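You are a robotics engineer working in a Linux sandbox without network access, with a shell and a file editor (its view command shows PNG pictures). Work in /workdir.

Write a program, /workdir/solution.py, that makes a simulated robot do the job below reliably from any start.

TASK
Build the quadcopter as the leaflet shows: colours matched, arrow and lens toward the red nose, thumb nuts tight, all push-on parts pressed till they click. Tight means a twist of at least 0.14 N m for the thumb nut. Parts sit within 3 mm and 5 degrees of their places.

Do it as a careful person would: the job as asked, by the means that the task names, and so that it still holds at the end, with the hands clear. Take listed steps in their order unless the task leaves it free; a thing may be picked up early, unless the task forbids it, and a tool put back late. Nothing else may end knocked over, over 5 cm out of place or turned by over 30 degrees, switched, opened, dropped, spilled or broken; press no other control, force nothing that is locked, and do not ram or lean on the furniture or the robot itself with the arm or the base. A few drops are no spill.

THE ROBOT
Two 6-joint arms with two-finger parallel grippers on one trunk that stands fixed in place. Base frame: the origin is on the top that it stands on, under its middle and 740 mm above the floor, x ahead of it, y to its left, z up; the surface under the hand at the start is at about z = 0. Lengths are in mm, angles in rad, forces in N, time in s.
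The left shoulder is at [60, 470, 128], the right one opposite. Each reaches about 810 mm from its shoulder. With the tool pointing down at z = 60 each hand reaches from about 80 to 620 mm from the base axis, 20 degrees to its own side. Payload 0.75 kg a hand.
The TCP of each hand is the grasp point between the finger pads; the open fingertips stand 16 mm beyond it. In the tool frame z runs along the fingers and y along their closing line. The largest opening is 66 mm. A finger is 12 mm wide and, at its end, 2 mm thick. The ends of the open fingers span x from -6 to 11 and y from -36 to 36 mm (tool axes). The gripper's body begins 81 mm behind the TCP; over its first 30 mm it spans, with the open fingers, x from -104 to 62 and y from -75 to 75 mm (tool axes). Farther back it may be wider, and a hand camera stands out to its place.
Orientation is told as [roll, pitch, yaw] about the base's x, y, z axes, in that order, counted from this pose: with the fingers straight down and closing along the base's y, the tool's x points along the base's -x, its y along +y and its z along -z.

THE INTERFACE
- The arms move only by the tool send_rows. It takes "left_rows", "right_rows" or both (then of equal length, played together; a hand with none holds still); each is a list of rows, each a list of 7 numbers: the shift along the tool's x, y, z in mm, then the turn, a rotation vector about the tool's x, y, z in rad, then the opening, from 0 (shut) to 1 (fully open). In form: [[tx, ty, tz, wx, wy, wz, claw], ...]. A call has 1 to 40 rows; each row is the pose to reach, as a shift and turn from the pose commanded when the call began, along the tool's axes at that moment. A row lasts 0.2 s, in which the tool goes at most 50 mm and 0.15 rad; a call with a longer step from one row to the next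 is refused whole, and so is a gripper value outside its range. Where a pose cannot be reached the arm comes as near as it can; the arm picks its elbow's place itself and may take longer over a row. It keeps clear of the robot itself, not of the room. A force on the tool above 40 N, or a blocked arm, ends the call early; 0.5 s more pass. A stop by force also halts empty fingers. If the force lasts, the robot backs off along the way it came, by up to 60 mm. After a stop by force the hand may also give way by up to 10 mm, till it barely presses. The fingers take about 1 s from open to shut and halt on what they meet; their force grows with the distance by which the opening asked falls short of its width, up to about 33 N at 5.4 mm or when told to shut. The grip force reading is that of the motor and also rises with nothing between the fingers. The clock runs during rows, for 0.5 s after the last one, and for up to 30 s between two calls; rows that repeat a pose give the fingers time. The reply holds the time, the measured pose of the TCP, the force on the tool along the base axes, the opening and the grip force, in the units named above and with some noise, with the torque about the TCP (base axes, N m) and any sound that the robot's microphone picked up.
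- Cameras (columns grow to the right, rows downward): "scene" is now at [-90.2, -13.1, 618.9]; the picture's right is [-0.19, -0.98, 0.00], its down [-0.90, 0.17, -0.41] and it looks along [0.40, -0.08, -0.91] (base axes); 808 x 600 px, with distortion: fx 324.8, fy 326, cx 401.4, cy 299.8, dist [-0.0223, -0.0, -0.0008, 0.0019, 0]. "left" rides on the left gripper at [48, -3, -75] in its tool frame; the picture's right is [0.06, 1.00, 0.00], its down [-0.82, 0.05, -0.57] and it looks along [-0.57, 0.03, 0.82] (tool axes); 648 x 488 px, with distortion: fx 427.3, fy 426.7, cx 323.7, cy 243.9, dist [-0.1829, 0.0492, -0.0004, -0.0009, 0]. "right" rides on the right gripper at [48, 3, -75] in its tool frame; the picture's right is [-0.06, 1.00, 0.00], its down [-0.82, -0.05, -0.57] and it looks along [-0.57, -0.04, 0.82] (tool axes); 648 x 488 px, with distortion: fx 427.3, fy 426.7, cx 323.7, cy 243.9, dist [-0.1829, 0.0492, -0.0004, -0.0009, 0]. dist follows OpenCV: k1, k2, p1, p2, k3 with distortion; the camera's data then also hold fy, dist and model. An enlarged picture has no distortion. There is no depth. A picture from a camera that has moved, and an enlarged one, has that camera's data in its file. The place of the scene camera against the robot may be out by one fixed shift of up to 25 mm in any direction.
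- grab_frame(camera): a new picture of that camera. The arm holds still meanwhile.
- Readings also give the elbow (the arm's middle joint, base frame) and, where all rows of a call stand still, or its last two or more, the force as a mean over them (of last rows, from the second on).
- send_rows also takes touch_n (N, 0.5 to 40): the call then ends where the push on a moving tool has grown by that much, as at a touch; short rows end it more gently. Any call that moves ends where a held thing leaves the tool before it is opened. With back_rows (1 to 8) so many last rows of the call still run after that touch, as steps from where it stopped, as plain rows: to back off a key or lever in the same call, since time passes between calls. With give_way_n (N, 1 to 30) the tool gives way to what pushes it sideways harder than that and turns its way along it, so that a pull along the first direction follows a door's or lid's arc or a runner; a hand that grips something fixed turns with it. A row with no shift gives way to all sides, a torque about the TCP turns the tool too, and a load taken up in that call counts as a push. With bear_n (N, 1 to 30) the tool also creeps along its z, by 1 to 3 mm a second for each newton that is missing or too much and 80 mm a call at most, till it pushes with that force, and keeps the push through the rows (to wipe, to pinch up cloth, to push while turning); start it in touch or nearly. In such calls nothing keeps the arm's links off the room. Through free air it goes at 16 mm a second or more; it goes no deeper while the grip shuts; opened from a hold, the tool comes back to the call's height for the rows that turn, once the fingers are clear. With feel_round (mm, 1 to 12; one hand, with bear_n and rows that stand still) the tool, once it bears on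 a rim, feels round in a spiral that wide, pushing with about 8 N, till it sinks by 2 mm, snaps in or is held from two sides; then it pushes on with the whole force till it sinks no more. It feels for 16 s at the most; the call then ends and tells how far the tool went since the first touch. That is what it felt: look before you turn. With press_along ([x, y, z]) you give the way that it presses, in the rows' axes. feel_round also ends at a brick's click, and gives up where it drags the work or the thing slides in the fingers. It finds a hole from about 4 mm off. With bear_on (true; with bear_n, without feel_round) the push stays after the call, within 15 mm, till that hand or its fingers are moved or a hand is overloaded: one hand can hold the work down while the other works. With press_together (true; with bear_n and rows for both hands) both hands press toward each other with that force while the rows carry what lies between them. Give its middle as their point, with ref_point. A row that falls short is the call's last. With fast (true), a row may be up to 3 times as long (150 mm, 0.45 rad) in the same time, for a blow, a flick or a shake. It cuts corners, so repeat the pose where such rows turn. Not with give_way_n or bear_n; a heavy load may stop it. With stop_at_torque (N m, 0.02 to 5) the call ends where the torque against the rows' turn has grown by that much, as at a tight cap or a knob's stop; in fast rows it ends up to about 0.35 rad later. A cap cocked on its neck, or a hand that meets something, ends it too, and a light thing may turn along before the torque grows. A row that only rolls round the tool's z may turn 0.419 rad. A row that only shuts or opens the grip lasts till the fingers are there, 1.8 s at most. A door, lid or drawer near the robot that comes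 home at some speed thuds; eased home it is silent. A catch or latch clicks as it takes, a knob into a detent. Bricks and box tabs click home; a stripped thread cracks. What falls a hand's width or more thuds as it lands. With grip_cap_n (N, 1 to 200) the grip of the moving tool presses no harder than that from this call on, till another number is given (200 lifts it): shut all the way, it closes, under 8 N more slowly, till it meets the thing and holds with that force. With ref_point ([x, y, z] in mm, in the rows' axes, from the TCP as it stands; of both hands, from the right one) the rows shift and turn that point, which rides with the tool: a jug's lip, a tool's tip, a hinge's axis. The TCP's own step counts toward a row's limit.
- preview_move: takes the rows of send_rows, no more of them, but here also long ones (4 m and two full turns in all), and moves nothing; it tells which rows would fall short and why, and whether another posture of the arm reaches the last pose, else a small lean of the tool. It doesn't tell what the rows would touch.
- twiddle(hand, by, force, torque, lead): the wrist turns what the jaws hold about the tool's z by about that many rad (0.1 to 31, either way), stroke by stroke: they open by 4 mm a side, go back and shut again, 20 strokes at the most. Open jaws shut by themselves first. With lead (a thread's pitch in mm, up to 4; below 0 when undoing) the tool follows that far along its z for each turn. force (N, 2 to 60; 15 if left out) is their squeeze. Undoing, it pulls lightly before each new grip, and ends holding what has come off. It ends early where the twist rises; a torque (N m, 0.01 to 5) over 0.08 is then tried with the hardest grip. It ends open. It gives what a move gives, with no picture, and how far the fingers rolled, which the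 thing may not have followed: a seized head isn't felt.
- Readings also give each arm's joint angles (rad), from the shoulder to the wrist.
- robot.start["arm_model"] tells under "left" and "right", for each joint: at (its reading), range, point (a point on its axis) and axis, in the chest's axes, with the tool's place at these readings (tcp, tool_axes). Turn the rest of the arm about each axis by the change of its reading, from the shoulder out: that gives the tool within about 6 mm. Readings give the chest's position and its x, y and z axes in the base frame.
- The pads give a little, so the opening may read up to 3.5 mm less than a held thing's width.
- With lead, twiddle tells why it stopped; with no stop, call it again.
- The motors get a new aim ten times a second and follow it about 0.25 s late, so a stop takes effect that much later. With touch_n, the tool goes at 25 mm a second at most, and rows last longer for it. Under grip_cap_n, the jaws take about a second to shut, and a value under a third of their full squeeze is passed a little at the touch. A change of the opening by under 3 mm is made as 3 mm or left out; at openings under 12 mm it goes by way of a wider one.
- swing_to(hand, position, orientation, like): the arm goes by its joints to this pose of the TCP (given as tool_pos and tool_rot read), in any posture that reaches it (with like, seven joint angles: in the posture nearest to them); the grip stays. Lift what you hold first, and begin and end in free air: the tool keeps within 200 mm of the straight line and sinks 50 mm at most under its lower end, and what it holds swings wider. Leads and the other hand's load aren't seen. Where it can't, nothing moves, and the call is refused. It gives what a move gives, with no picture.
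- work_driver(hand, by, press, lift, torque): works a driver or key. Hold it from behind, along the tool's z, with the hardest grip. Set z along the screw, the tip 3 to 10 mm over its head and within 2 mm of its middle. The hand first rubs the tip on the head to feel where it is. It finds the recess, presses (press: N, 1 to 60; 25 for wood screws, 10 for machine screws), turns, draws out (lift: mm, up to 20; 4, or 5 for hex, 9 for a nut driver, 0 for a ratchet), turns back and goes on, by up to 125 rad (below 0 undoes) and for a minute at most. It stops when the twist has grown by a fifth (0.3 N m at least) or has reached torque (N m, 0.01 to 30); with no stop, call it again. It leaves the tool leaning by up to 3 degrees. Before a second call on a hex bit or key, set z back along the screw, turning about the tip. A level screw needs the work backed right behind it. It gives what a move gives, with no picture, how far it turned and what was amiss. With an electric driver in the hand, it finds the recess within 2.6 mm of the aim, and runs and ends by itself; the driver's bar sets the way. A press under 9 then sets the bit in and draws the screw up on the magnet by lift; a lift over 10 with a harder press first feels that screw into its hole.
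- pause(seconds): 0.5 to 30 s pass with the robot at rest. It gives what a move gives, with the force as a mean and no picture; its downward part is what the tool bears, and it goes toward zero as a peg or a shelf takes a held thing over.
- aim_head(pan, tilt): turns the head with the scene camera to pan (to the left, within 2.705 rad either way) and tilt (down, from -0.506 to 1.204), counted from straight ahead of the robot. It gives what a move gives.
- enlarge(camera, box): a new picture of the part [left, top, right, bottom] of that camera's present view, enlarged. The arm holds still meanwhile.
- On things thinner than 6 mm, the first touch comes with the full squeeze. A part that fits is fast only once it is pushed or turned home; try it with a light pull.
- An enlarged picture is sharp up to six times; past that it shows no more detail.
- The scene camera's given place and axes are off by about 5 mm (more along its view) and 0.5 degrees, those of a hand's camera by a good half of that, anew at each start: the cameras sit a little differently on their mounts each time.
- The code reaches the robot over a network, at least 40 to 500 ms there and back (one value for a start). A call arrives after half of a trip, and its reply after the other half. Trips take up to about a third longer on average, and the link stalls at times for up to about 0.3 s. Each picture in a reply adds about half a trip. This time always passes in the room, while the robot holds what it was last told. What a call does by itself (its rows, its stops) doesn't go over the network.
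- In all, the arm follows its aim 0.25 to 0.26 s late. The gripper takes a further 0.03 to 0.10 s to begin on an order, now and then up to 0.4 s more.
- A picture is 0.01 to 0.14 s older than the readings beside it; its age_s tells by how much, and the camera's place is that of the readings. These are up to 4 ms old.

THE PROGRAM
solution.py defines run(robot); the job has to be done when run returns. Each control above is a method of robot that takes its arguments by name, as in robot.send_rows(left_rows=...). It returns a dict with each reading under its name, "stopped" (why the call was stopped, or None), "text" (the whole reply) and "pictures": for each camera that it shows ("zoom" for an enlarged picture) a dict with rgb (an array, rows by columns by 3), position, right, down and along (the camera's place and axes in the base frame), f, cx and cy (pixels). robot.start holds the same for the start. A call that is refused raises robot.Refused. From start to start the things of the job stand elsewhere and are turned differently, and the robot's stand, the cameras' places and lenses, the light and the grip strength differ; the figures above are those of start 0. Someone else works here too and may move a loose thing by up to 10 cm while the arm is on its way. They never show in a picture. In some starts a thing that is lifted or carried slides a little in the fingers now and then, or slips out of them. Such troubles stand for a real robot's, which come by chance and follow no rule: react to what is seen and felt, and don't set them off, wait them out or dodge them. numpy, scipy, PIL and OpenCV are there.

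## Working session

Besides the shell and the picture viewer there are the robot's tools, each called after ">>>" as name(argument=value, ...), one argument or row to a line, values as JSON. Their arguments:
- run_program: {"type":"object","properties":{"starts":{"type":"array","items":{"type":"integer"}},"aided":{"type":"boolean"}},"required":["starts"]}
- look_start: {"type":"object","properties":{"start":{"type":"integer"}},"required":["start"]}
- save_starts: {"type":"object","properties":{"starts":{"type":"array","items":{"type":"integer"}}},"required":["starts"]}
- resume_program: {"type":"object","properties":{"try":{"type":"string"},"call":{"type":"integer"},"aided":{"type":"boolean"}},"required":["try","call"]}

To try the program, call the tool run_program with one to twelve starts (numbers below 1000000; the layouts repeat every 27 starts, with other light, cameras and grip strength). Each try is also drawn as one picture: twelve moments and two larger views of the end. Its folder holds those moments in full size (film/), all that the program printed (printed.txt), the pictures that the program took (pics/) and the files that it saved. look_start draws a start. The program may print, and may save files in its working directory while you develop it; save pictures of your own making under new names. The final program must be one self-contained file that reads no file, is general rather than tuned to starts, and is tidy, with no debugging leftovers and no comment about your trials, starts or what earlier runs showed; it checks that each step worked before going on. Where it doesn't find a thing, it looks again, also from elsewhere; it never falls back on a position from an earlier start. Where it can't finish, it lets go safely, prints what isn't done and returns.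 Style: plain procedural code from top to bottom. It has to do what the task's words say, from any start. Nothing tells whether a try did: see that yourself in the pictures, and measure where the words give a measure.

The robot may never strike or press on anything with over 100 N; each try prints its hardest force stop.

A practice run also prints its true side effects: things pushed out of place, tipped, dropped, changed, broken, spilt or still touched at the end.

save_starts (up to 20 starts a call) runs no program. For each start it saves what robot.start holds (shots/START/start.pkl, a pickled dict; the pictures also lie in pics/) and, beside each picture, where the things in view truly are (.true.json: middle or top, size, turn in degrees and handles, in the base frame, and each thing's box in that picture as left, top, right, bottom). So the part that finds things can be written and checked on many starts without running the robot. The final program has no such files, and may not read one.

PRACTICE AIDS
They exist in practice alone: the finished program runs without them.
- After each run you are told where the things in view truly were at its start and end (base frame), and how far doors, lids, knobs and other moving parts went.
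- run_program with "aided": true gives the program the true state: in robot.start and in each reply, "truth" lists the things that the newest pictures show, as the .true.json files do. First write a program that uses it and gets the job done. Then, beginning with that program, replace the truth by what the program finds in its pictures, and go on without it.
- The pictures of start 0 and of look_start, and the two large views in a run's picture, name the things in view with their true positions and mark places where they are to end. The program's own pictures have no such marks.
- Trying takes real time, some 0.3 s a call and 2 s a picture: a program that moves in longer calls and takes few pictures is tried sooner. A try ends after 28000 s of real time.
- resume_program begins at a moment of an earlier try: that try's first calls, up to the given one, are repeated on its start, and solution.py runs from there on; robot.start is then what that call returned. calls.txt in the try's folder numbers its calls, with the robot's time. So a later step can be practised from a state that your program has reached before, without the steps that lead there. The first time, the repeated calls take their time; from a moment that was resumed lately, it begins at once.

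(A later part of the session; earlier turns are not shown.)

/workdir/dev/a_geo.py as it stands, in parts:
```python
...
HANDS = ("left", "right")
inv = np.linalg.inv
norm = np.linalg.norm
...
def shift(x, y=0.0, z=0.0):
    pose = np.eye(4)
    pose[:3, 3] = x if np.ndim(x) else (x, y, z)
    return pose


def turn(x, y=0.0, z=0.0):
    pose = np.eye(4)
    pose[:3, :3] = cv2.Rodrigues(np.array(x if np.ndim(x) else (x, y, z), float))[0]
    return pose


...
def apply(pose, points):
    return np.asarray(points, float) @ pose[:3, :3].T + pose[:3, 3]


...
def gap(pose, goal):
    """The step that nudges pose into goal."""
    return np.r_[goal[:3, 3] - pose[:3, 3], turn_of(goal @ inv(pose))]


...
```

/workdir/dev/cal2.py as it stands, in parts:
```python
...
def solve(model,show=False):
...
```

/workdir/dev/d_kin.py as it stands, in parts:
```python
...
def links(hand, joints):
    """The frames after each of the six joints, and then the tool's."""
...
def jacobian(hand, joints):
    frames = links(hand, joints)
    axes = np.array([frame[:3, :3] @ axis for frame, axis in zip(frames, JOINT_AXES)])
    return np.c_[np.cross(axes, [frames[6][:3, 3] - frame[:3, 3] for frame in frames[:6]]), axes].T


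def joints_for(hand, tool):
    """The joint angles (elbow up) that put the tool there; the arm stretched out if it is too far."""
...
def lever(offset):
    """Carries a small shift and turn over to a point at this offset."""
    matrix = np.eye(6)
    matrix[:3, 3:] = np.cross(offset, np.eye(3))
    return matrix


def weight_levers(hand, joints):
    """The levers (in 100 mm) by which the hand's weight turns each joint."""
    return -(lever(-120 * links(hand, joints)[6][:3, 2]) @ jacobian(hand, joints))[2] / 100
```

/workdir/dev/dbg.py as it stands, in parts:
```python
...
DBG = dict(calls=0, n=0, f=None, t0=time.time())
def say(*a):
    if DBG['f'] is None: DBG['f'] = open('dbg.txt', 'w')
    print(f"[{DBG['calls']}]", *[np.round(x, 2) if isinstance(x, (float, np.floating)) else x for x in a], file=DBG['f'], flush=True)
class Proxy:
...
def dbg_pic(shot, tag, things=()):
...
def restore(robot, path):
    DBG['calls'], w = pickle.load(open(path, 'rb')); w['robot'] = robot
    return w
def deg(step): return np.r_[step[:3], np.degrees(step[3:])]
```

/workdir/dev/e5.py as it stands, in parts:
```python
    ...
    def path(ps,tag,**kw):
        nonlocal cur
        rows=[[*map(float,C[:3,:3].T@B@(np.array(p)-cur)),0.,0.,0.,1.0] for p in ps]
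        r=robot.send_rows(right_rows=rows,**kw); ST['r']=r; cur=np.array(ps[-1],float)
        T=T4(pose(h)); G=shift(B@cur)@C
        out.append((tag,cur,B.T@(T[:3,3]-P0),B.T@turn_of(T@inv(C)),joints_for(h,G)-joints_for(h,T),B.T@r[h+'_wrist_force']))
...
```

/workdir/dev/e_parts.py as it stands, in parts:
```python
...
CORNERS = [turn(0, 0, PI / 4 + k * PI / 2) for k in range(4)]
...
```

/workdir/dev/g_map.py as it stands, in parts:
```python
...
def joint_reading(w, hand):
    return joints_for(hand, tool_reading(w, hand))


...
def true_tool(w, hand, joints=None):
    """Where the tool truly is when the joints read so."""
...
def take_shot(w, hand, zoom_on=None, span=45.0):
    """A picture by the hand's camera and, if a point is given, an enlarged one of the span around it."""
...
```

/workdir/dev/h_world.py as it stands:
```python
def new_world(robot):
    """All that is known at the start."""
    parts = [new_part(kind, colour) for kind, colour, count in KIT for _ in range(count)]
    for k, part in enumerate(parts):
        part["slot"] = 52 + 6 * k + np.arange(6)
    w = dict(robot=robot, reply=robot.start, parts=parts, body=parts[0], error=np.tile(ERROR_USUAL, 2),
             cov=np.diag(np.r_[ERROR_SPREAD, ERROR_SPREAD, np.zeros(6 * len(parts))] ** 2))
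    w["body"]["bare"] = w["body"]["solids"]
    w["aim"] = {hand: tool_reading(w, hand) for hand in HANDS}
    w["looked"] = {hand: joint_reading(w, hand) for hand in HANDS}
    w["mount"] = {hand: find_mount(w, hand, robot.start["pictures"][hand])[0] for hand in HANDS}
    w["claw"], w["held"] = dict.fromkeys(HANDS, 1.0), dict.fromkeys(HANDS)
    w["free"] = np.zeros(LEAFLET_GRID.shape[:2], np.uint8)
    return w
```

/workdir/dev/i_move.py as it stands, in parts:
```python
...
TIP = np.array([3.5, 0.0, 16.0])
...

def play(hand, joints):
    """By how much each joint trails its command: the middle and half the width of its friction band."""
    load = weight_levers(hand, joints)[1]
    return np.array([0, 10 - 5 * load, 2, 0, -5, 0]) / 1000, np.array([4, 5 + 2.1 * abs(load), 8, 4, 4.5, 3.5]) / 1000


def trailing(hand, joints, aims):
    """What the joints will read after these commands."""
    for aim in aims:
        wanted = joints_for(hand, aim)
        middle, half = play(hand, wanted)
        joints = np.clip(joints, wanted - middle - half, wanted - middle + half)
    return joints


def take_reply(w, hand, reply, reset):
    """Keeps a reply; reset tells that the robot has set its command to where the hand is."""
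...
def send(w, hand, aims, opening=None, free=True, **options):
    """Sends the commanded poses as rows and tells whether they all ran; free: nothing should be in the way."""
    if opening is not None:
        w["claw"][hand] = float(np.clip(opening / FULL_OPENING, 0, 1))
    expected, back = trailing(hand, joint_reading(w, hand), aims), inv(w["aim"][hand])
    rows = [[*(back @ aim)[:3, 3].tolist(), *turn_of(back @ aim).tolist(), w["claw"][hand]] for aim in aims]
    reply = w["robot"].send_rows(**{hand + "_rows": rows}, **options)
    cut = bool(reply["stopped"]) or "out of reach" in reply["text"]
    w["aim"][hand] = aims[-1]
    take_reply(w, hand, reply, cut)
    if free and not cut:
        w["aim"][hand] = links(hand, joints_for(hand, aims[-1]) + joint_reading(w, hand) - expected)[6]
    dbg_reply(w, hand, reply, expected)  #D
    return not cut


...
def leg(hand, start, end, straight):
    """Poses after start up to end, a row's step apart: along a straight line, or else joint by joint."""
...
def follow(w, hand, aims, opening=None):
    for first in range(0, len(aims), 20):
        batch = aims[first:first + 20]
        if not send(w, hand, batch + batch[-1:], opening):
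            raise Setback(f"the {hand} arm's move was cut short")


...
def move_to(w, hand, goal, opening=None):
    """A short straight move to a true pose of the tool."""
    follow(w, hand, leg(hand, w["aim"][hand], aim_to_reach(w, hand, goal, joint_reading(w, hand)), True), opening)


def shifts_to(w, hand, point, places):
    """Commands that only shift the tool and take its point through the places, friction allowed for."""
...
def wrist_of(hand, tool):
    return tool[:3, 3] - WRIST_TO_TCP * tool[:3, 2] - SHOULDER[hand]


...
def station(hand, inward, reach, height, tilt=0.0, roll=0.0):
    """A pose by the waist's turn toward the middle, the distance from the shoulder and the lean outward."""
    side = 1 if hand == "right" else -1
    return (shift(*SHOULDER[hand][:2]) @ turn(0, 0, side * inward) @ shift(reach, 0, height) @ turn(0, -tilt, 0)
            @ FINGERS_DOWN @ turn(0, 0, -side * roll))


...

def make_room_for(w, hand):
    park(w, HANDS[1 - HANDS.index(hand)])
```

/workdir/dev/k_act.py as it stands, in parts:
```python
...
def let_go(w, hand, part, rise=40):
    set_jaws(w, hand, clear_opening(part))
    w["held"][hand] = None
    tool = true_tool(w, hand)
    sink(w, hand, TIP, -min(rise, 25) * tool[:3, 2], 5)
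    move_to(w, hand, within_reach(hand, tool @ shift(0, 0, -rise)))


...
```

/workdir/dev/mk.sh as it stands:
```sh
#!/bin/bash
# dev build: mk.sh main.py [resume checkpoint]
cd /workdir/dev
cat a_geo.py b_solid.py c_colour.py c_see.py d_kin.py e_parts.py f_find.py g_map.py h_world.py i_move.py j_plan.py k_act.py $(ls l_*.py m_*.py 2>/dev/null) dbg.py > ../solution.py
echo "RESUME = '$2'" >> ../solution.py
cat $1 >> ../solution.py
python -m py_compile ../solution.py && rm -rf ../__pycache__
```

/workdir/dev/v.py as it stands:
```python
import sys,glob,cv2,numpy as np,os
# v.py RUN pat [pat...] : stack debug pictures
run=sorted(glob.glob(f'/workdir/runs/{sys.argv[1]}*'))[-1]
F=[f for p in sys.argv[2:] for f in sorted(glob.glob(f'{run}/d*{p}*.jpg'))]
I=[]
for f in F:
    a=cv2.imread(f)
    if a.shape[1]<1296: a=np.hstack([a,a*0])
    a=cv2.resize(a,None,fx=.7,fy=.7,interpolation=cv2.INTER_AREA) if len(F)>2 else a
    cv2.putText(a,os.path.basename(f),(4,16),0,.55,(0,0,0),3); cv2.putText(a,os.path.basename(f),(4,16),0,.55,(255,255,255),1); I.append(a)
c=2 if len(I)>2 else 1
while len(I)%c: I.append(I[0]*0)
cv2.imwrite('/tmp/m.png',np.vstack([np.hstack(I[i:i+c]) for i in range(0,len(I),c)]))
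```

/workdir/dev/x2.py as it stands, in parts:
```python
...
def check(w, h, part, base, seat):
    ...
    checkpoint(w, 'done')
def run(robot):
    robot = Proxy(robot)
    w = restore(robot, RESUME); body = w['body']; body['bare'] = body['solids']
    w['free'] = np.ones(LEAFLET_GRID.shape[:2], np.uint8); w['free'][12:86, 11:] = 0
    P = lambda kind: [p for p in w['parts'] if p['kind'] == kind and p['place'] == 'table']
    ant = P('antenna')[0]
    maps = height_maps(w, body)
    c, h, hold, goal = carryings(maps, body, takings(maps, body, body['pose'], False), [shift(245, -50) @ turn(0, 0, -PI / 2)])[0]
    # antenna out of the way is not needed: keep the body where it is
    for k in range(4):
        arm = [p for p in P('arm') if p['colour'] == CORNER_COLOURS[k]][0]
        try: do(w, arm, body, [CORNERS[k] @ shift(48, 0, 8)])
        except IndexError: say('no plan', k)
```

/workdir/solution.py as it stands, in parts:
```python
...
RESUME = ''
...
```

View /tmp/m.png

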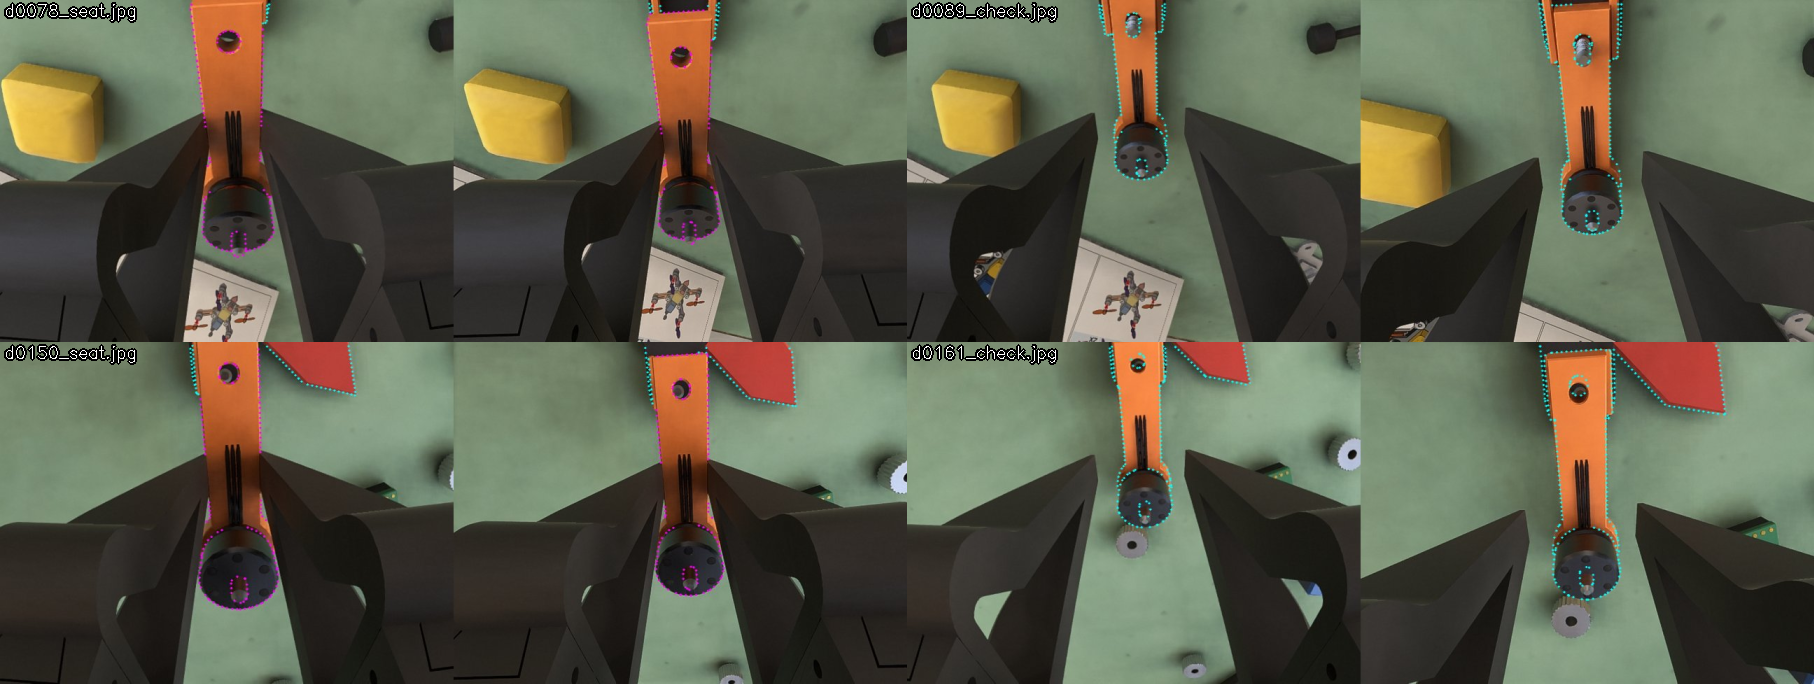

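```bash
cd /workdir/dev; python - <<'EOF'
s=open('x2.py').read()
open('xlib.py','w').write(s[:s.index('def run(robot)')])
EOF
cat xlib.py > x5.py; cat >> x5.py <<'EOF'
def run(robot):
    robot = Proxy(robot)
    w = restore(robot, RESUME); body = w['body']; h = 'right'; part = w['held'][h]
    seat = CORNERS[3] @ shift(48, 0, 8); target = body['pose'] @ seat
    if norm((true_tool(w, h) @ part['grip'])[:2, 3] - target[:2, 3]) > 10: seat = CORNERS[1] @ shift(48, 0, 8); target = body['pose'] @ seat
    def off(): return deg(gap(target, true_tool(w, h) @ part['grip']))
    DBG['verbose'] = True
    say(off()); t = w['reply']['time']
    send(w, h, [w['aim'][h]] * 2, free=False, bear_n=6, feel_round=4); take_reply(w, h, w['reply'], True)
    say('felt', off(), w['reply']['time'] - t)
    send(w, h, [w['aim'][h]] * 4, free=False); say('held', off())
    shot = take_shot(w, h); dbg_pic(shot, 'felt', [(body['solids'], body['pose']), (part['solids'], shot['tool'] @ part['grip'])])
    let_go(w, h, part, 45); check(w, h, part, body, seat)
EOF
./mk.sh x5.py /workdir/runs/016_start0/ck0153_mouth.pkl
```

```text
(no output)
```

>>> resume_program(
  try="016_start0",
  call=153,
  aided=true,
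)

```text
start 0: the program ran to its end; ended at 269 s after 8 calls; force stops 0; side effects: none; picture: runs/019_start0/film.png
truly, at the start (base frame, mm): drone body middle [252.0, -108.0, 15.0], turned -107.0 degrees; motor arm middle [131.0, 43.0, 19.0], turned 54.0 degrees; motor arm middle [169.0, 251.0, 19.0], turned 90.0 degrees; motor arm middle [221.0, 121.0, 19.0], turned 78.0 degrees; motor arm middle [259.0, 291.0, 19.0], turned 104.0 degrees; top deck middle [370.0, 213.0, 7.0], turned -177.0 degrees; flight controller middle [220.0, -245.0, 7.0], turned -118.0 degrees; canopy middle [383.0, -108.0, 12.0], turned -154.0 degrees; battery pack middle [219.0, -314.0, 13.0], turned -58.0 degrees; drone camera middle [157.0, -335.0, 11.0], turned 19.0 degrees; antenna middle [221.0, 6.0, 8.0], turned -30.0 degrees; propeller middle [274.0, -598.0, 9.0], turned 107.0 degrees; propeller middle [237.0, -451.0, 9.0], turned 145.0 degrees; propeller middle [331.0, -520.0, 9.0], turned -78.0 degrees; propeller middle [383.0, -410.0, 9.0], turned -158.0 degrees; thumb nut middle [315.0, -226.0, 7.0], turned 107.0 degrees
truly, at the end (base frame, mm): drone body middle [256.0, -126.0, 15.0], turned 0.0 degrees; motor arm middle [202.0, -160.0, 35.0], turned -135.0 degrees; motor arm middle [169.0, 251.0, 19.0], turned 90.0 degrees; motor arm middle [313.0, -53.0, 22.0], turned 44.0 degrees; motor arm middle [199.0, -52.0, 22.0], turned 134.0 degrees; top deck middle [370.0, 213.0, 7.0], turned -177.0 degrees; flight controller middle [220.0, -245.0, 7.0], turned -118.0 degrees; canopy middle [383.0, -108.0, 12.0], turned -154.0 degrees; battery pack middle [219.0, -314.0, 13.0], turned -58.0 degrees; drone camera middle [157.0, -335.0,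 11.0], turned 19.0 degrees; antenna middle [221.0, 6.0, 8.0], turned -30.0 degrees; propeller middle [274.0, -598.0, 9.0], turned 107.0 degrees; propeller middle [237.0, -451.0, 9.0], turned 145.0 degrees; propeller middle [331.0, -520.0, 9.0], turned -78.0 degrees; thumb nut middle [315.0, -226.0, 7.0], turned 107.0 degrees; thumb nut middle [272.0, -263.0, 7.0], turned 161.0 degrees
```

```bash
cd /workdir/runs; d=$(ls -d */ | tail -1); cat $d/dbg.txt | cut -c1-420; tail -3 016_start0/calls.txt; head -3 016_start0/calls.txt
```

```text
[153] [ 2.06  0.2  22.69  0.21 -0.42 -0.53]
[154] send_rows TEXT stopped in row 2 (right hand): it sank and bears again, or is held from two sides; the commanded pose is now the measured one ['the right tool went since the first touch: [0.3, 0.4, -5.5]', 'stopped in row 2 (right hand): it sank and bears again, or is held from two sides; the commanded pose is now the measured one']
[154]     r tip [ 198.46 -161.85   27.5 ] dq [ -1.69  18.27   6.86  -0.05 -29.61  -3.71] F [-0.2, 1.7, 2.7] T [-0.15, -0.14, -0.01] open 16.8 33.2
[154] felt [ 2.67  1.95 15.75  0.45 -0.43 -0.27] 4.8
[155]     r tip [ 198.42 -161.82   27.49] dq [-1.19 -0.49  0.65  2.91 -1.29 -3.35] F [-0.1, 0.9, 1.4] T [-0.17, -0.07, 0.04] open 16.8 32.9
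[155] held [ 2.61  2.   15.74  0.53 -0.34 -0.24]
[157]     r tip [ 198.19 -161.77   27.49] dq [-0.53 -1.18  1.71  2.48 -2.61 -4.33] F [0.0, 2.1, 0.7] T [-0.2, -0.04, -0.01] open 30.8 0.0
[158]     r tip [ 195.43 -164.75   51.87] dq [-0.81  0.55  0.63 -1.01 -1.09  2.09] F [1.1, 0.7, -6.6] T [0.21, -0.13, 0.07] open 30.8 0.1
[159]     r tip [ 191.87 -166.82   71.02] dq [ 2.96  3.28 -1.17  0.32  2.3  -0.05] F [1.5, 1.3, -6.2] T [0.25, -0.17, 0.04] open 30.8 0.2
[161] again False
[161] CHECK False body moved [ 0.  0.  0. -0.  0.  0.] q 0.36 off seat [-4.51  5.11 12.05  3.48 -0.16 -0.82]
[161] CHECKPOINT done cpu 1 real 50
159 269.0 s send_rows
160 269.3 s grab_frame
161 269.9 s enlarge
1 4.4 s send_rows
2 6.1 s send_rows
3 11.2 s send_rows
```

```bash
cd /workdir/dev; python v.py 019 felt check
```

```text
(no output)
```

View /tmp/m.png

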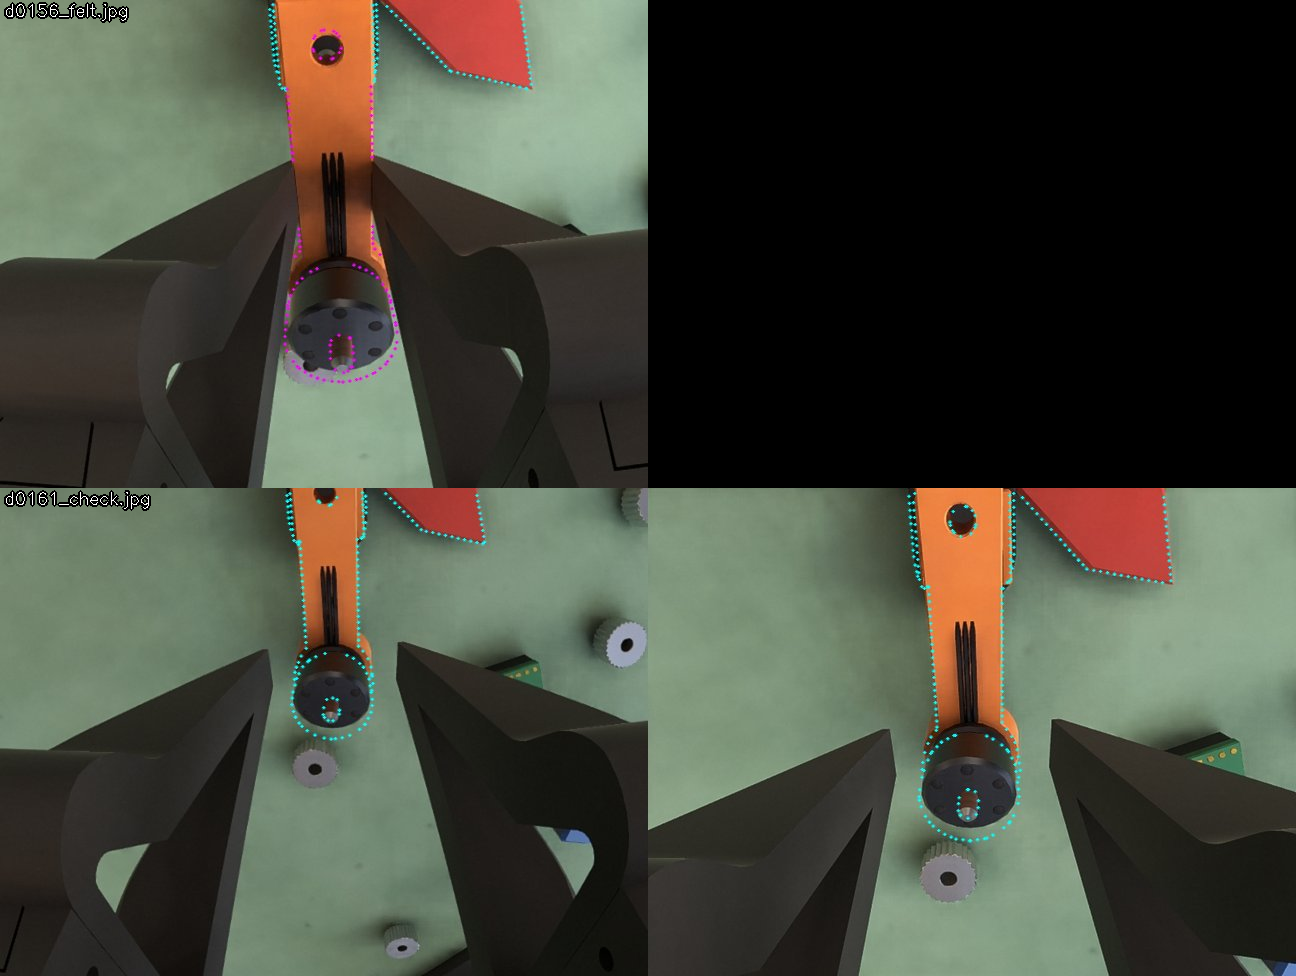

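```bash
cd /workdir/dev; cat > x6.py <<'EOF'
def run(robot):
    w = new_world(robot); h = 'right'; out = open('dbg.txt', 'w')
    rng = np.random.default_rng(int(abs(robot.start['left_tool_pos'][0]) * 10))
    for o in HANDS: follow(w, o, leg(o, w['aim'][o], station(o, 0, 280, 260), False))
    def step(mode, goal):
        q0 = joint_reading(w, h)
        if mode[0] == 't': aims = shifts_to(w, h, TIP, [apply(goal, TIP)])
        else:
            # keep the shoulder where it is: solve waist, elbow, wrist pitch
            J = (lever(true_tool(w, h)[:3, :3] @ TIP) @ jacobian(h, q0))[:3]
            way = apply(goal, TIP) - apply(true_tool(w, h), TIP)
            cols = [0, 2, 4] if mode[0] == 'w' else [0, 1, 2]
            dq = np.zeros(6)
            if mode[0] == 'w': dq[cols] = np.linalg.solve(J[:, cols], way); dq[5] = dq[0]
            else: dq = np.linalg.solve(lever(true_tool(w, h)[:3, :3] @ TIP) @ jacobian(h, q0), np.r_[way, 0, 0, 0])
            middle, half = play(h, q0); c = joints_for(h, w['aim'][h])
            pos = np.clip(c - middle - q0, -half, half)
            want = np.where(abs(dq) > .0005, np.sign(dq) * half, pos)
            if mode[0] == 'w': want[1] = 0
            aims = [links(h, q0 + dq + middle + want)[6]]
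        exp = trailing(h, q0, aims)
        send(w, h, aims * 3, free=False)
        w['aim'][h] = links(h, joints_for(h, aims[-1]) + mode[1] * (joint_reading(w, h) - exp))[6]
        e = apply(true_tool(w, h), TIP) - apply(goal, TIP)
        return turn(0, 0, -1.0)[:3, :3] @ e
    res = {}
    for k in range(5):
      for reach in (400, 500):
        for mode in (('t', 1), ('t', .5), ('w', .5), ('w', 1), ('j', .5)):
            G = station(h, 1.0, reach, 110, 0, rng.uniform(-2, 2))
            if k == 0 or 1: follow(w, h, leg(h, w['aim'][h], shift(0, 0, 35) @ G, False))
            move_to(w, h, shift(0, 0, 10) @ G)
            G = shift(*rng.uniform(-1, 1, 2)) @ G
            E = [step(mode, shift(0, 0, z) @ G) for z in (7, 4, 2, 2, 2, 0, -2, -4)]
            res.setdefault((reach, mode), []).append(E)
    pickle.dump(res, open('res.pkl', 'wb'))
EOF
./mk.sh x6.py
```

```text
(no output)
```

>>> run_program(
  starts=[0,2],
  aided=true,
)

```text
start 0: the program ran to its end; ended at 818 s after 509 calls; force stops 0; side effects: none; picture: runs/020_start0/film.png
truly, at the start (base frame, mm): drone body middle [252.0, -108.0, 15.0], turned -107.0 degrees; motor arm middle [131.0, 43.0, 19.0], turned 54.0 degrees; motor arm middle [169.0, 251.0, 19.0], turned 90.0 degrees; motor arm middle [221.0, 121.0, 19.0], turned 78.0 degrees; motor arm middle [259.0, 291.0, 19.0], turned 104.0 degrees; top deck middle [370.0, 213.0, 7.0], turned -177.0 degrees; flight controller middle [220.0, -245.0, 7.0], turned -118.0 degrees; canopy middle [383.0, -108.0, 12.0], turned -154.0 degrees; battery pack middle [219.0, -314.0, 13.0], turned -58.0 degrees; drone camera middle [157.0, -335.0, 11.0], turned 19.0 degrees; antenna middle [221.0, 6.0, 8.0], turned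 -30.0 degrees; propeller middle [274.0, -598.0, 9.0], turned 107.0 degrees; propeller middle [237.0, -451.0, 9.0], turned 145.0 degrees; propeller middle [331.0, -520.0, 9.0], turned -78.0 degrees; propeller middle [383.0, -410.0, 9.0], turned -158.0 degrees; thumb nut middle [315.0, -226.0, 7.0], turned 107.0 degrees
truly, at the end (base frame, mm): drone body middle [252.0, -108.0, 15.0], turned -107.0 degrees; motor arm middle [131.0, 43.0, 19.0], turned 54.0 degrees; motor arm middle [169.0, 251.0, 19.0], turned 90.0 degrees; motor arm middle [221.0, 121.0, 19.0], turned 78.0 degrees; motor arm middle [259.0, 291.0, 19.0], turned 104.0 degrees; top deck middle [370.0, 213.0, 7.0], turned -177.0 degrees; flight controller middle [220.0, -245.0, 7.0], turned -118.0 degrees; canopy middle [383.0, -108.0, 12.0], turned -154.0 degrees; battery pack middle [219.0, -314.0, 13.0], turned -58.0 degrees; drone camera middle [157.0, -335.0, 11.0], turned 19.0 degrees; antenna middle [221.0, 6.0, 8.0], turned -30.0 degrees; propeller middle [274.0, -598.0, 9.0], turned 107.0 degrees; propeller middle [237.0, -451.0, 9.0], turned 145.0 degrees; propeller middle [331.0, -520.0, 9.0], turned -78.0 degrees; propeller middle [383.0, -410.0, 9.0], turned -158.0 degrees; thumb nut middle [315.0, -226.0, 7.0], turned 107.0 degrees

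start 2: the program ran to its end; ended at 820 s after 506 calls; force stops 0; side effects: none; picture: runs/020_start2/film.png
truly, at the start (base frame, mm): drone body middle [241.0, 65.0, 15.0], turned 85.0 degrees; motor arm middle [187.0, 228.0, 19.0], turned 56.0 degrees; motor arm middle [260.0, 350.0, 19.0], turned 94.0 degrees; motor arm middle [386.0, 152.0, 19.0], turned 118.0 degrees; motor arm middle [373.0, 395.0, 19.0], turned 106.0 degrees; top deck middle [526.0, 269.0, 7.0], turned -78.0 degrees; flight controller middle [440.0, -226.0, 7.0], turned 171.0 degrees; canopy middle [495.0, -159.0, 12.0], turned 60.0 degrees; battery pack middle [282.0, -355.0, 13.0], turned 117.0 degrees; drone camera middle [217.0, -310.0, 11.0], turned -178.0 degrees; antenna middle [276.0, 226.0, 8.0], turned 139.0 degrees; propeller middle [417.0, -98.0, 9.0], turned -102.0 degrees; propeller middle [484.0, -390.0, 9.0], turned 3.0 degrees; propeller middle [471.0, 7.0, 9.0], turned 140.0 degrees; propeller middle [300.0, -161.0, 9.0], turned -70.0 degrees; thumb nut middle [320.0, -36.0, 7.0], turned 15.0 degrees
truly, at the end (base frame, mm): drone body middle [241.0, 65.0, 15.0], turned 85.0 degrees; motor arm middle [187.0, 228.0, 19.0], turned 56.0 degrees; motor arm middle [260.0, 350.0, 19.0], turned 94.0 degrees; motor arm middle [386.0, 152.0, 19.0], turned 118.0 degrees; motor arm middle [373.0, 395.0, 19.0], turned 106.0 degrees; top deck middle [526.0, 269.0, 7.0], turned -78.0 degrees; flight controller middle [440.0, -226.0, 7.0], turned 171.0 degrees; canopy middle [495.0, -159.0, 12.0], turned 60.0 degrees; battery pack middle [282.0, -355.0, 13.0], turned 117.0 degrees; drone camera middle [217.0, -310.0, 11.0], turned -178.0 degrees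; antenna middle [276.0, 226.0, 8.0], turned 139.0 degrees; propeller middle [417.0, -98.0, 9.0], turned -102.0 degrees; propeller middle [484.0, -390.0, 9.0], turned 3.0 degrees; propeller middle [471.0, 7.0, 9.0], turned 140.0 degrees; propeller middle [300.0, -161.0, 9.0], turned -70.0 degrees; thumb nut middle [320.0, -36.0, 7.0], turned 15.0 degrees
```

```bash
cd /workdir/runs; cat > /tmp/b.py <<'EOF'
import pickle,glob,sys,numpy as np
np.set_printoptions(precision=1,suppress=True,linewidth=190,formatter={'float':lambda x:'%3.1f'%x})
R=[pickle.load(open(f,'rb')) for f in glob.glob(sys.argv[1]+'*/res.pkl')]
for k in R[0]:
    E=np.concatenate([r[k] for r in R]); s=np.sqrt((E**2).mean(0))
    print(k,'rad',s[:,0],'tan',s[:,1],'z',s[:,2],'mean',np.sqrt((E[:,2:]**2).mean((0,1))).round(2).tolist())
EOF
python /tmp/b.py 020
```

```text
(400, ('t', 1)) rad [0.6 0.2 0.5 0.2 0.5 0.5 0.7 0.7] tan [1.1 1.2 1.0 0.8 1.3 1.4 1.3 1.2] z [0.9 0.5 0.7 0.7 0.4 0.7 0.6 0.8] mean [0.53, 1.18, 0.64]
(400, ('t', 0.5)) rad [0.5 0.5 0.4 0.5 0.6 0.6 0.5 0.4] tan [0.9 0.8 0.9 0.8 0.6 0.5 0.7 0.8] z [0.5 0.5 0.6 0.8 0.7 0.7 0.4 0.3] mean [0.52, 0.71, 0.62]
(400, ('w', 0.5)) rad [0.4 0.8 0.6 0.8 1.3 0.6 0.7 0.3] tan [1.0 0.9 0.8 0.9 1.2 0.6 0.9 0.5] z [1.3 0.8 0.8 0.8 1.2 1.3 0.9 0.9] mean [0.78, 0.83, 0.97]
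(400, ('w', 1)) rad [0.7 0.3 0.4 1.0 1.0 0.8 1.0 0.5] tan [1.4 1.6 1.2 1.1 1.2 1.4 1.6 1.4] z [1.1 0.7 1.2 1.3 1.5 1.1 1.0 0.7] mean [0.81, 1.32, 1.15]
(400, ('j', 0.5)) rad [0.5 0.6 1.0 0.4 0.9 0.9 0.6 0.5] tan [1.4 0.9 1.0 1.0 0.9 0.9 1.1 0.8] z [1.9 1.4 0.9 0.9 1.0 0.7 0.4 0.9] mean [0.75, 0.97, 0.8]
(500, ('t', 1)) rad [0.5 0.4 0.3 0.4 0.7 0.5 0.4 0.5] tan [1.6 1.6 2.2 1.9 1.7 2.0 1.9 1.7] z [0.9 0.7 1.1 1.5 1.3 1.4 0.9 0.9] mean [0.48, 1.92, 1.22]
(500, ('t', 0.5)) rad [0.7 0.5 0.4 0.3 0.4 0.5 0.6 0.6] tan [1.1 1.2 0.8 1.1 0.9 1.0 0.9 0.9] z [1.1 1.1 0.8 0.7 0.6 1.2 1.0 1.0] mean [0.5, 0.93, 0.91]
(500, ('w', 0.5)) rad [0.4 0.4 0.5 0.4 0.7 1.0 0.5 0.6] tan [1.3 1.1 1.3 1.4 0.8 1.1 1.2 1.2] z [1.4 1.5 1.4 1.3 0.8 2.1 1.0 1.6] mean [0.65, 1.16, 1.42]
(500, ('w', 1)) rad [0.5 0.6 0.9 0.9 0.9 0.7 0.8 0.7] tan [2.1 2.4 2.1 1.9 1.5 1.6 1.8 1.9] z [1.3 1.5 1.2 1.9 1.9 1.6 1.3 1.8] mean [0.82, 1.82, 1.64]
(500, ('j', 0.5)) rad [0.7 0.5 1.0 0.6 0.9 0.7 0.5 0.4] tan [1.3 1.4 1.0 1.5 1.1 1.3 1.5 1.1] z [1.7 1.3 1.2 1.0 1.6 1.7 1.0 1.2] mean [0.73, 1.27, 1.32]
```

```bash
cd /workdir/dev; export OMP_NUM_THREADS=1; cat > /tmp/a.py <<'EOF'
import sys; sys.path.insert(0,'/workdir/dev')
from off import *
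from scipy.optimize import minimize
D=[]
for s in (0,1):
  L=pickle.load(open(f'/workdir/runs/017_start{s}/log.pkl','rb'))
  for h in HANDS:
    S=[e for e in L if e['h']==h]; R=[]
    for e in S:
        q=joints_for(h,e['tool']); R.append(dict(C=np.array([joints_for(h,a) for a in e['aims']]),q=q,J=jacobian(h,q),load=weight_levers(h,q)[1],small=len(e['aims'])==2,span=norm(wrist_of(h,e['tool']))))
    D.append(R)
def sim(p,show=False):
    E=[];SP=[]
    for R in D:
        off=np.zeros(6); q=R[0]['q']
        for r in R[1:]:
            half=np.abs([p[0],p[1]*r['load']/4.3,p[2],p[3],p[4],p[5]])/1e3; mid=np.array([0,10-5*r['load'],2,0,-5,0])/1e3
            for c in r['C']: q=np.clip(q,c+off-mid-half,c+off-mid+half)
            e=r['q']-q; off=off+e*(np.array([p[6],p[7],p[7],p[6],p[7],p[6]]) if r['small'] else p[8]); q=r['q']
            if r['small']:
                c,s=np.cos(q[0]),np.sin(q[0]); d=r['J']@e; E.append([c*d[0]+s*d[1],-s*d[0]+c*d[1],d[2],*(e*1e3)]); SP.append(r['span'])
    E=np.array(E); SP=np.array(SP)
    if show: print(p.round(2)); print(' near',np.sqrt((E[SP<520]**2).mean(0)),'\n far ',np.sqrt((E[SP>520]**2).mean(0)))
    return (E[SP<520,:3]**2).sum(1).mean()+.02*(E[SP<520,3:]**2).sum(1).mean()
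p=np.array([4,14,8,4,4.5,3.5,1,1,1.]); sim(p,1)
p=np.array([4,14,8,4,4.5,3.5,.5,.5,1.]); sim(p,1)
r=minimize(sim,p,method='Powell',options=dict(maxfev=900,xtol=.05,ftol=.003)); sim(r.x,1)
EOF
time python /tmp/a.py
```

```text
[ 4.  14.   8.   4.   4.5  3.5  1.   1.   1. ]
 near [0.37 0.38 0.64 0.89 1.34 1.83 0.66 1.66 1.32] 
 far  [0.51 0.43 1.2  0.87 1.36 3.95 0.73 2.51 1.01]
[ 4.  14.   8.   4.   4.5  3.5  0.5  0.5  1. ]
 near [0.35 0.37 0.67 0.87 1.35 1.81 0.65 1.65 1.32] 
 far  [0.47 0.41 1.14 0.82 1.28 3.76 0.73 2.39 0.99]
[ 2.9  13.07  7.18  5.97  4.24  2.63  0.49  0.58  0.51]
 near [0.36 0.32 0.6  0.75 1.18 1.85 0.65 1.59 1.28] 
 far  [0.46 0.32 1.11 0.65 1.23 3.7  0.73 2.34 0.9 ]
real	0m2.931s
user	0m2.865s
sys	0m0.044s
```

```bash
cd /workdir/runs; cat > /tmp/c.py <<'EOF'
import pickle,glob,sys,numpy as np
np.set_printoptions(precision=1,suppress=True,linewidth=190,formatter={'float':lambda x:'%4.1f'%x})
R=[pickle.load(open(f,'rb')) for f in glob.glob(sys.argv[1]+'*/res.pkl')]
for k in ((500,('t',1)),(500,('t',.5))):
    E=np.concatenate([r[k] for r in R]); print(k); print(E[:,:,1])
EOF
python /tmp/c.py 020
```

```text
(500, ('t', 1))
[[-0.0 -0.2  0.0  0.2 -0.3 -0.0  0.4 -1.1]
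 [ 0.1  0.2 -0.5  0.6 -1.3  1.9  0.0 -0.2]
 [-0.4 -0.1  0.3 -0.8  0.4  0.3  0.3 -0.9]
 [-0.2  0.6  0.1 -0.9  1.7 -1.1  1.1 -0.4]
 [-0.7  0.8 -0.5 -0.5  0.5 -1.1  1.7 -1.8]
 [ 0.3 -0.7  2.2 -2.6  1.6 -2.2  2.6 -2.3]
 [ 3.3 -2.5  4.5 -3.4  2.4 -2.8  2.9 -2.0]
 [ 2.1 -2.2  2.7 -2.1  1.1 -1.4  1.8 -2.4]
 [ 2.1 -2.0  2.5 -2.9  3.0 -3.6  2.7 -1.9]
 [ 2.6 -2.8  3.1 -1.8  2.5 -2.4  2.3 -2.3]]
(500, ('t', 0.5))
[[-0.2 -0.2  0.1 -0.8 -0.7 -0.4 -0.2  0.0]
 [ 0.6 -1.0 -1.0  0.6 -0.4  0.9 -0.6  0.5]
 [ 0.2 -0.4  0.8 -0.0 -0.0 -0.1  0.0 -0.1]
 [ 0.1 -0.6 -0.5 -0.5  0.4 -0.6  0.5 -0.3]
 [-0.3  1.2 -0.5 -0.4 -0.0  0.2  0.1 -0.4]
 [ 0.3 -0.4  0.8 -0.3  0.9 -1.4  1.4 -1.4]
 [-0.5  0.4 -1.2  0.4 -1.0  1.3 -1.3  1.1]
 [ 0.3 -2.4  0.8 -2.2  1.8 -1.5  1.5 -1.3]
 [ 2.9 -1.6  0.7 -2.2  1.2 -1.6  0.8 -1.1]
 [ 1.7 -1.3  1.0 -0.4  0.9 -0.2  1.1 -1.2]]
```

```bash
cd /workdir/dev; python - <<'EOF'
s=open('i_move.py').read()
s=s.replace('''def play(hand, joints):''','''def play(w, hand, joints):''')
s=s.replace('''np.array([4, 5 + 2.1 * abs(load), 8, 4, 4.5, 3.5]) / 1000
''','''w["play"][hand] * (1, (2.4 + abs(load)) / 6, 1, 1, 1, 1)
''')
s=s.replace("def trailing(hand,","def trailing(w, hand,").replace("trailing(hand,","trailing(w, hand,").replace("play(hand,","play(w, hand,")
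s=s.replace('''        w["aim"][hand] = links(hand, joints_for(hand, aims[-1]) + joint_reading(w, hand) - expected)[6]
''','''        trust = 0.5 if norm(gap(inv(back), aims[-1])[:3]) < 20 else 0.9
        w["aim"][hand] = links(hand, joints_for(hand, aims[-1]) + trust * (joint_reading(w, hand) - expected))[6]
''')
s=s.replace('''def make_room_for(''','''def measure_play(w, hand):
    """Rocks every joint to and fro to learn how much of a stroke its friction swallows."""
    follow(w, hand, leg(hand, w["aim"][hand], station(hand, 0, 360, 200), False))
    middle, readings = joints_for(hand, w["aim"][hand]), []
    for k in range(7):
        send(w, hand, [links(hand, middle + 0.03 * (-1) ** k)[6]] * 4, free=False)
        readings.append(joint_reading(w, hand))
    w["play"][hand] = np.clip(0.03 - np.abs(np.diff(readings[1:], axis=0)).mean(0) / 2, 0.001, 0.02) * 0.9
    say('play', hand, w["play"][hand] * 1000, np.abs(np.diff(readings[1:], axis=0)).std(0) * 500, weight_levers(hand, middle)[1])  #D


def make_room_for(''')
open('i_move.py','w').write(s)
s=open('h_world.py').read()
s=s.replace('''    w["free"] =''','''    w["play"] = {hand: np.array([3, 11, 7, 4, 4, 3]) / 1000 for hand in HANDS}
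    w["free"] =''')
open('h_world.py','w').write(s)
EOF
cat > x6.py <<'EOF'
def run(robot):
    w = new_world(robot); h = 'right'
    rng = np.random.default_rng(int(abs(robot.start['left_tool_pos'][0]) * 10))
    for o in HANDS: follow(w, o, leg(o, w['aim'][o], station(o, 0, 280, 260), False))
    for o in HANDS: measure_play(w, o)
    def step(mode, goal):
        send(w, h, shifts_to(w, h, TIP, [apply(goal, TIP)]) * mode)
        e = apply(true_tool(w, h), TIP) - apply(goal, TIP)
        return turn(0, 0, -1.0)[:3, :3] @ e
    res = {}
    for k in range(3):
      for reach in (400, 500, 550):
        for mode in (2,):
            G = station(h, 1.0, reach, 110 if reach < 520 else 80, 0, rng.uniform(-2, 2))
            follow(w, h, leg(h, w['aim'][h], shift(0, 0, 35) @ G, False))
            move_to(w, h, shift(0, 0, 10) @ G)
            G = shift(*rng.uniform(-1, 1, 2)) @ G
            E = [step(mode, shift(0, 0, z) @ G) for z in (7, 4, 2, 2, 2, 0, -2, -4)]
            res.setdefault((reach, mode), []).append(E)
    pickle.dump(res, open('res.pkl', 'wb'))
EOF
./mk.sh x6.py
```

```text
(no output)
```

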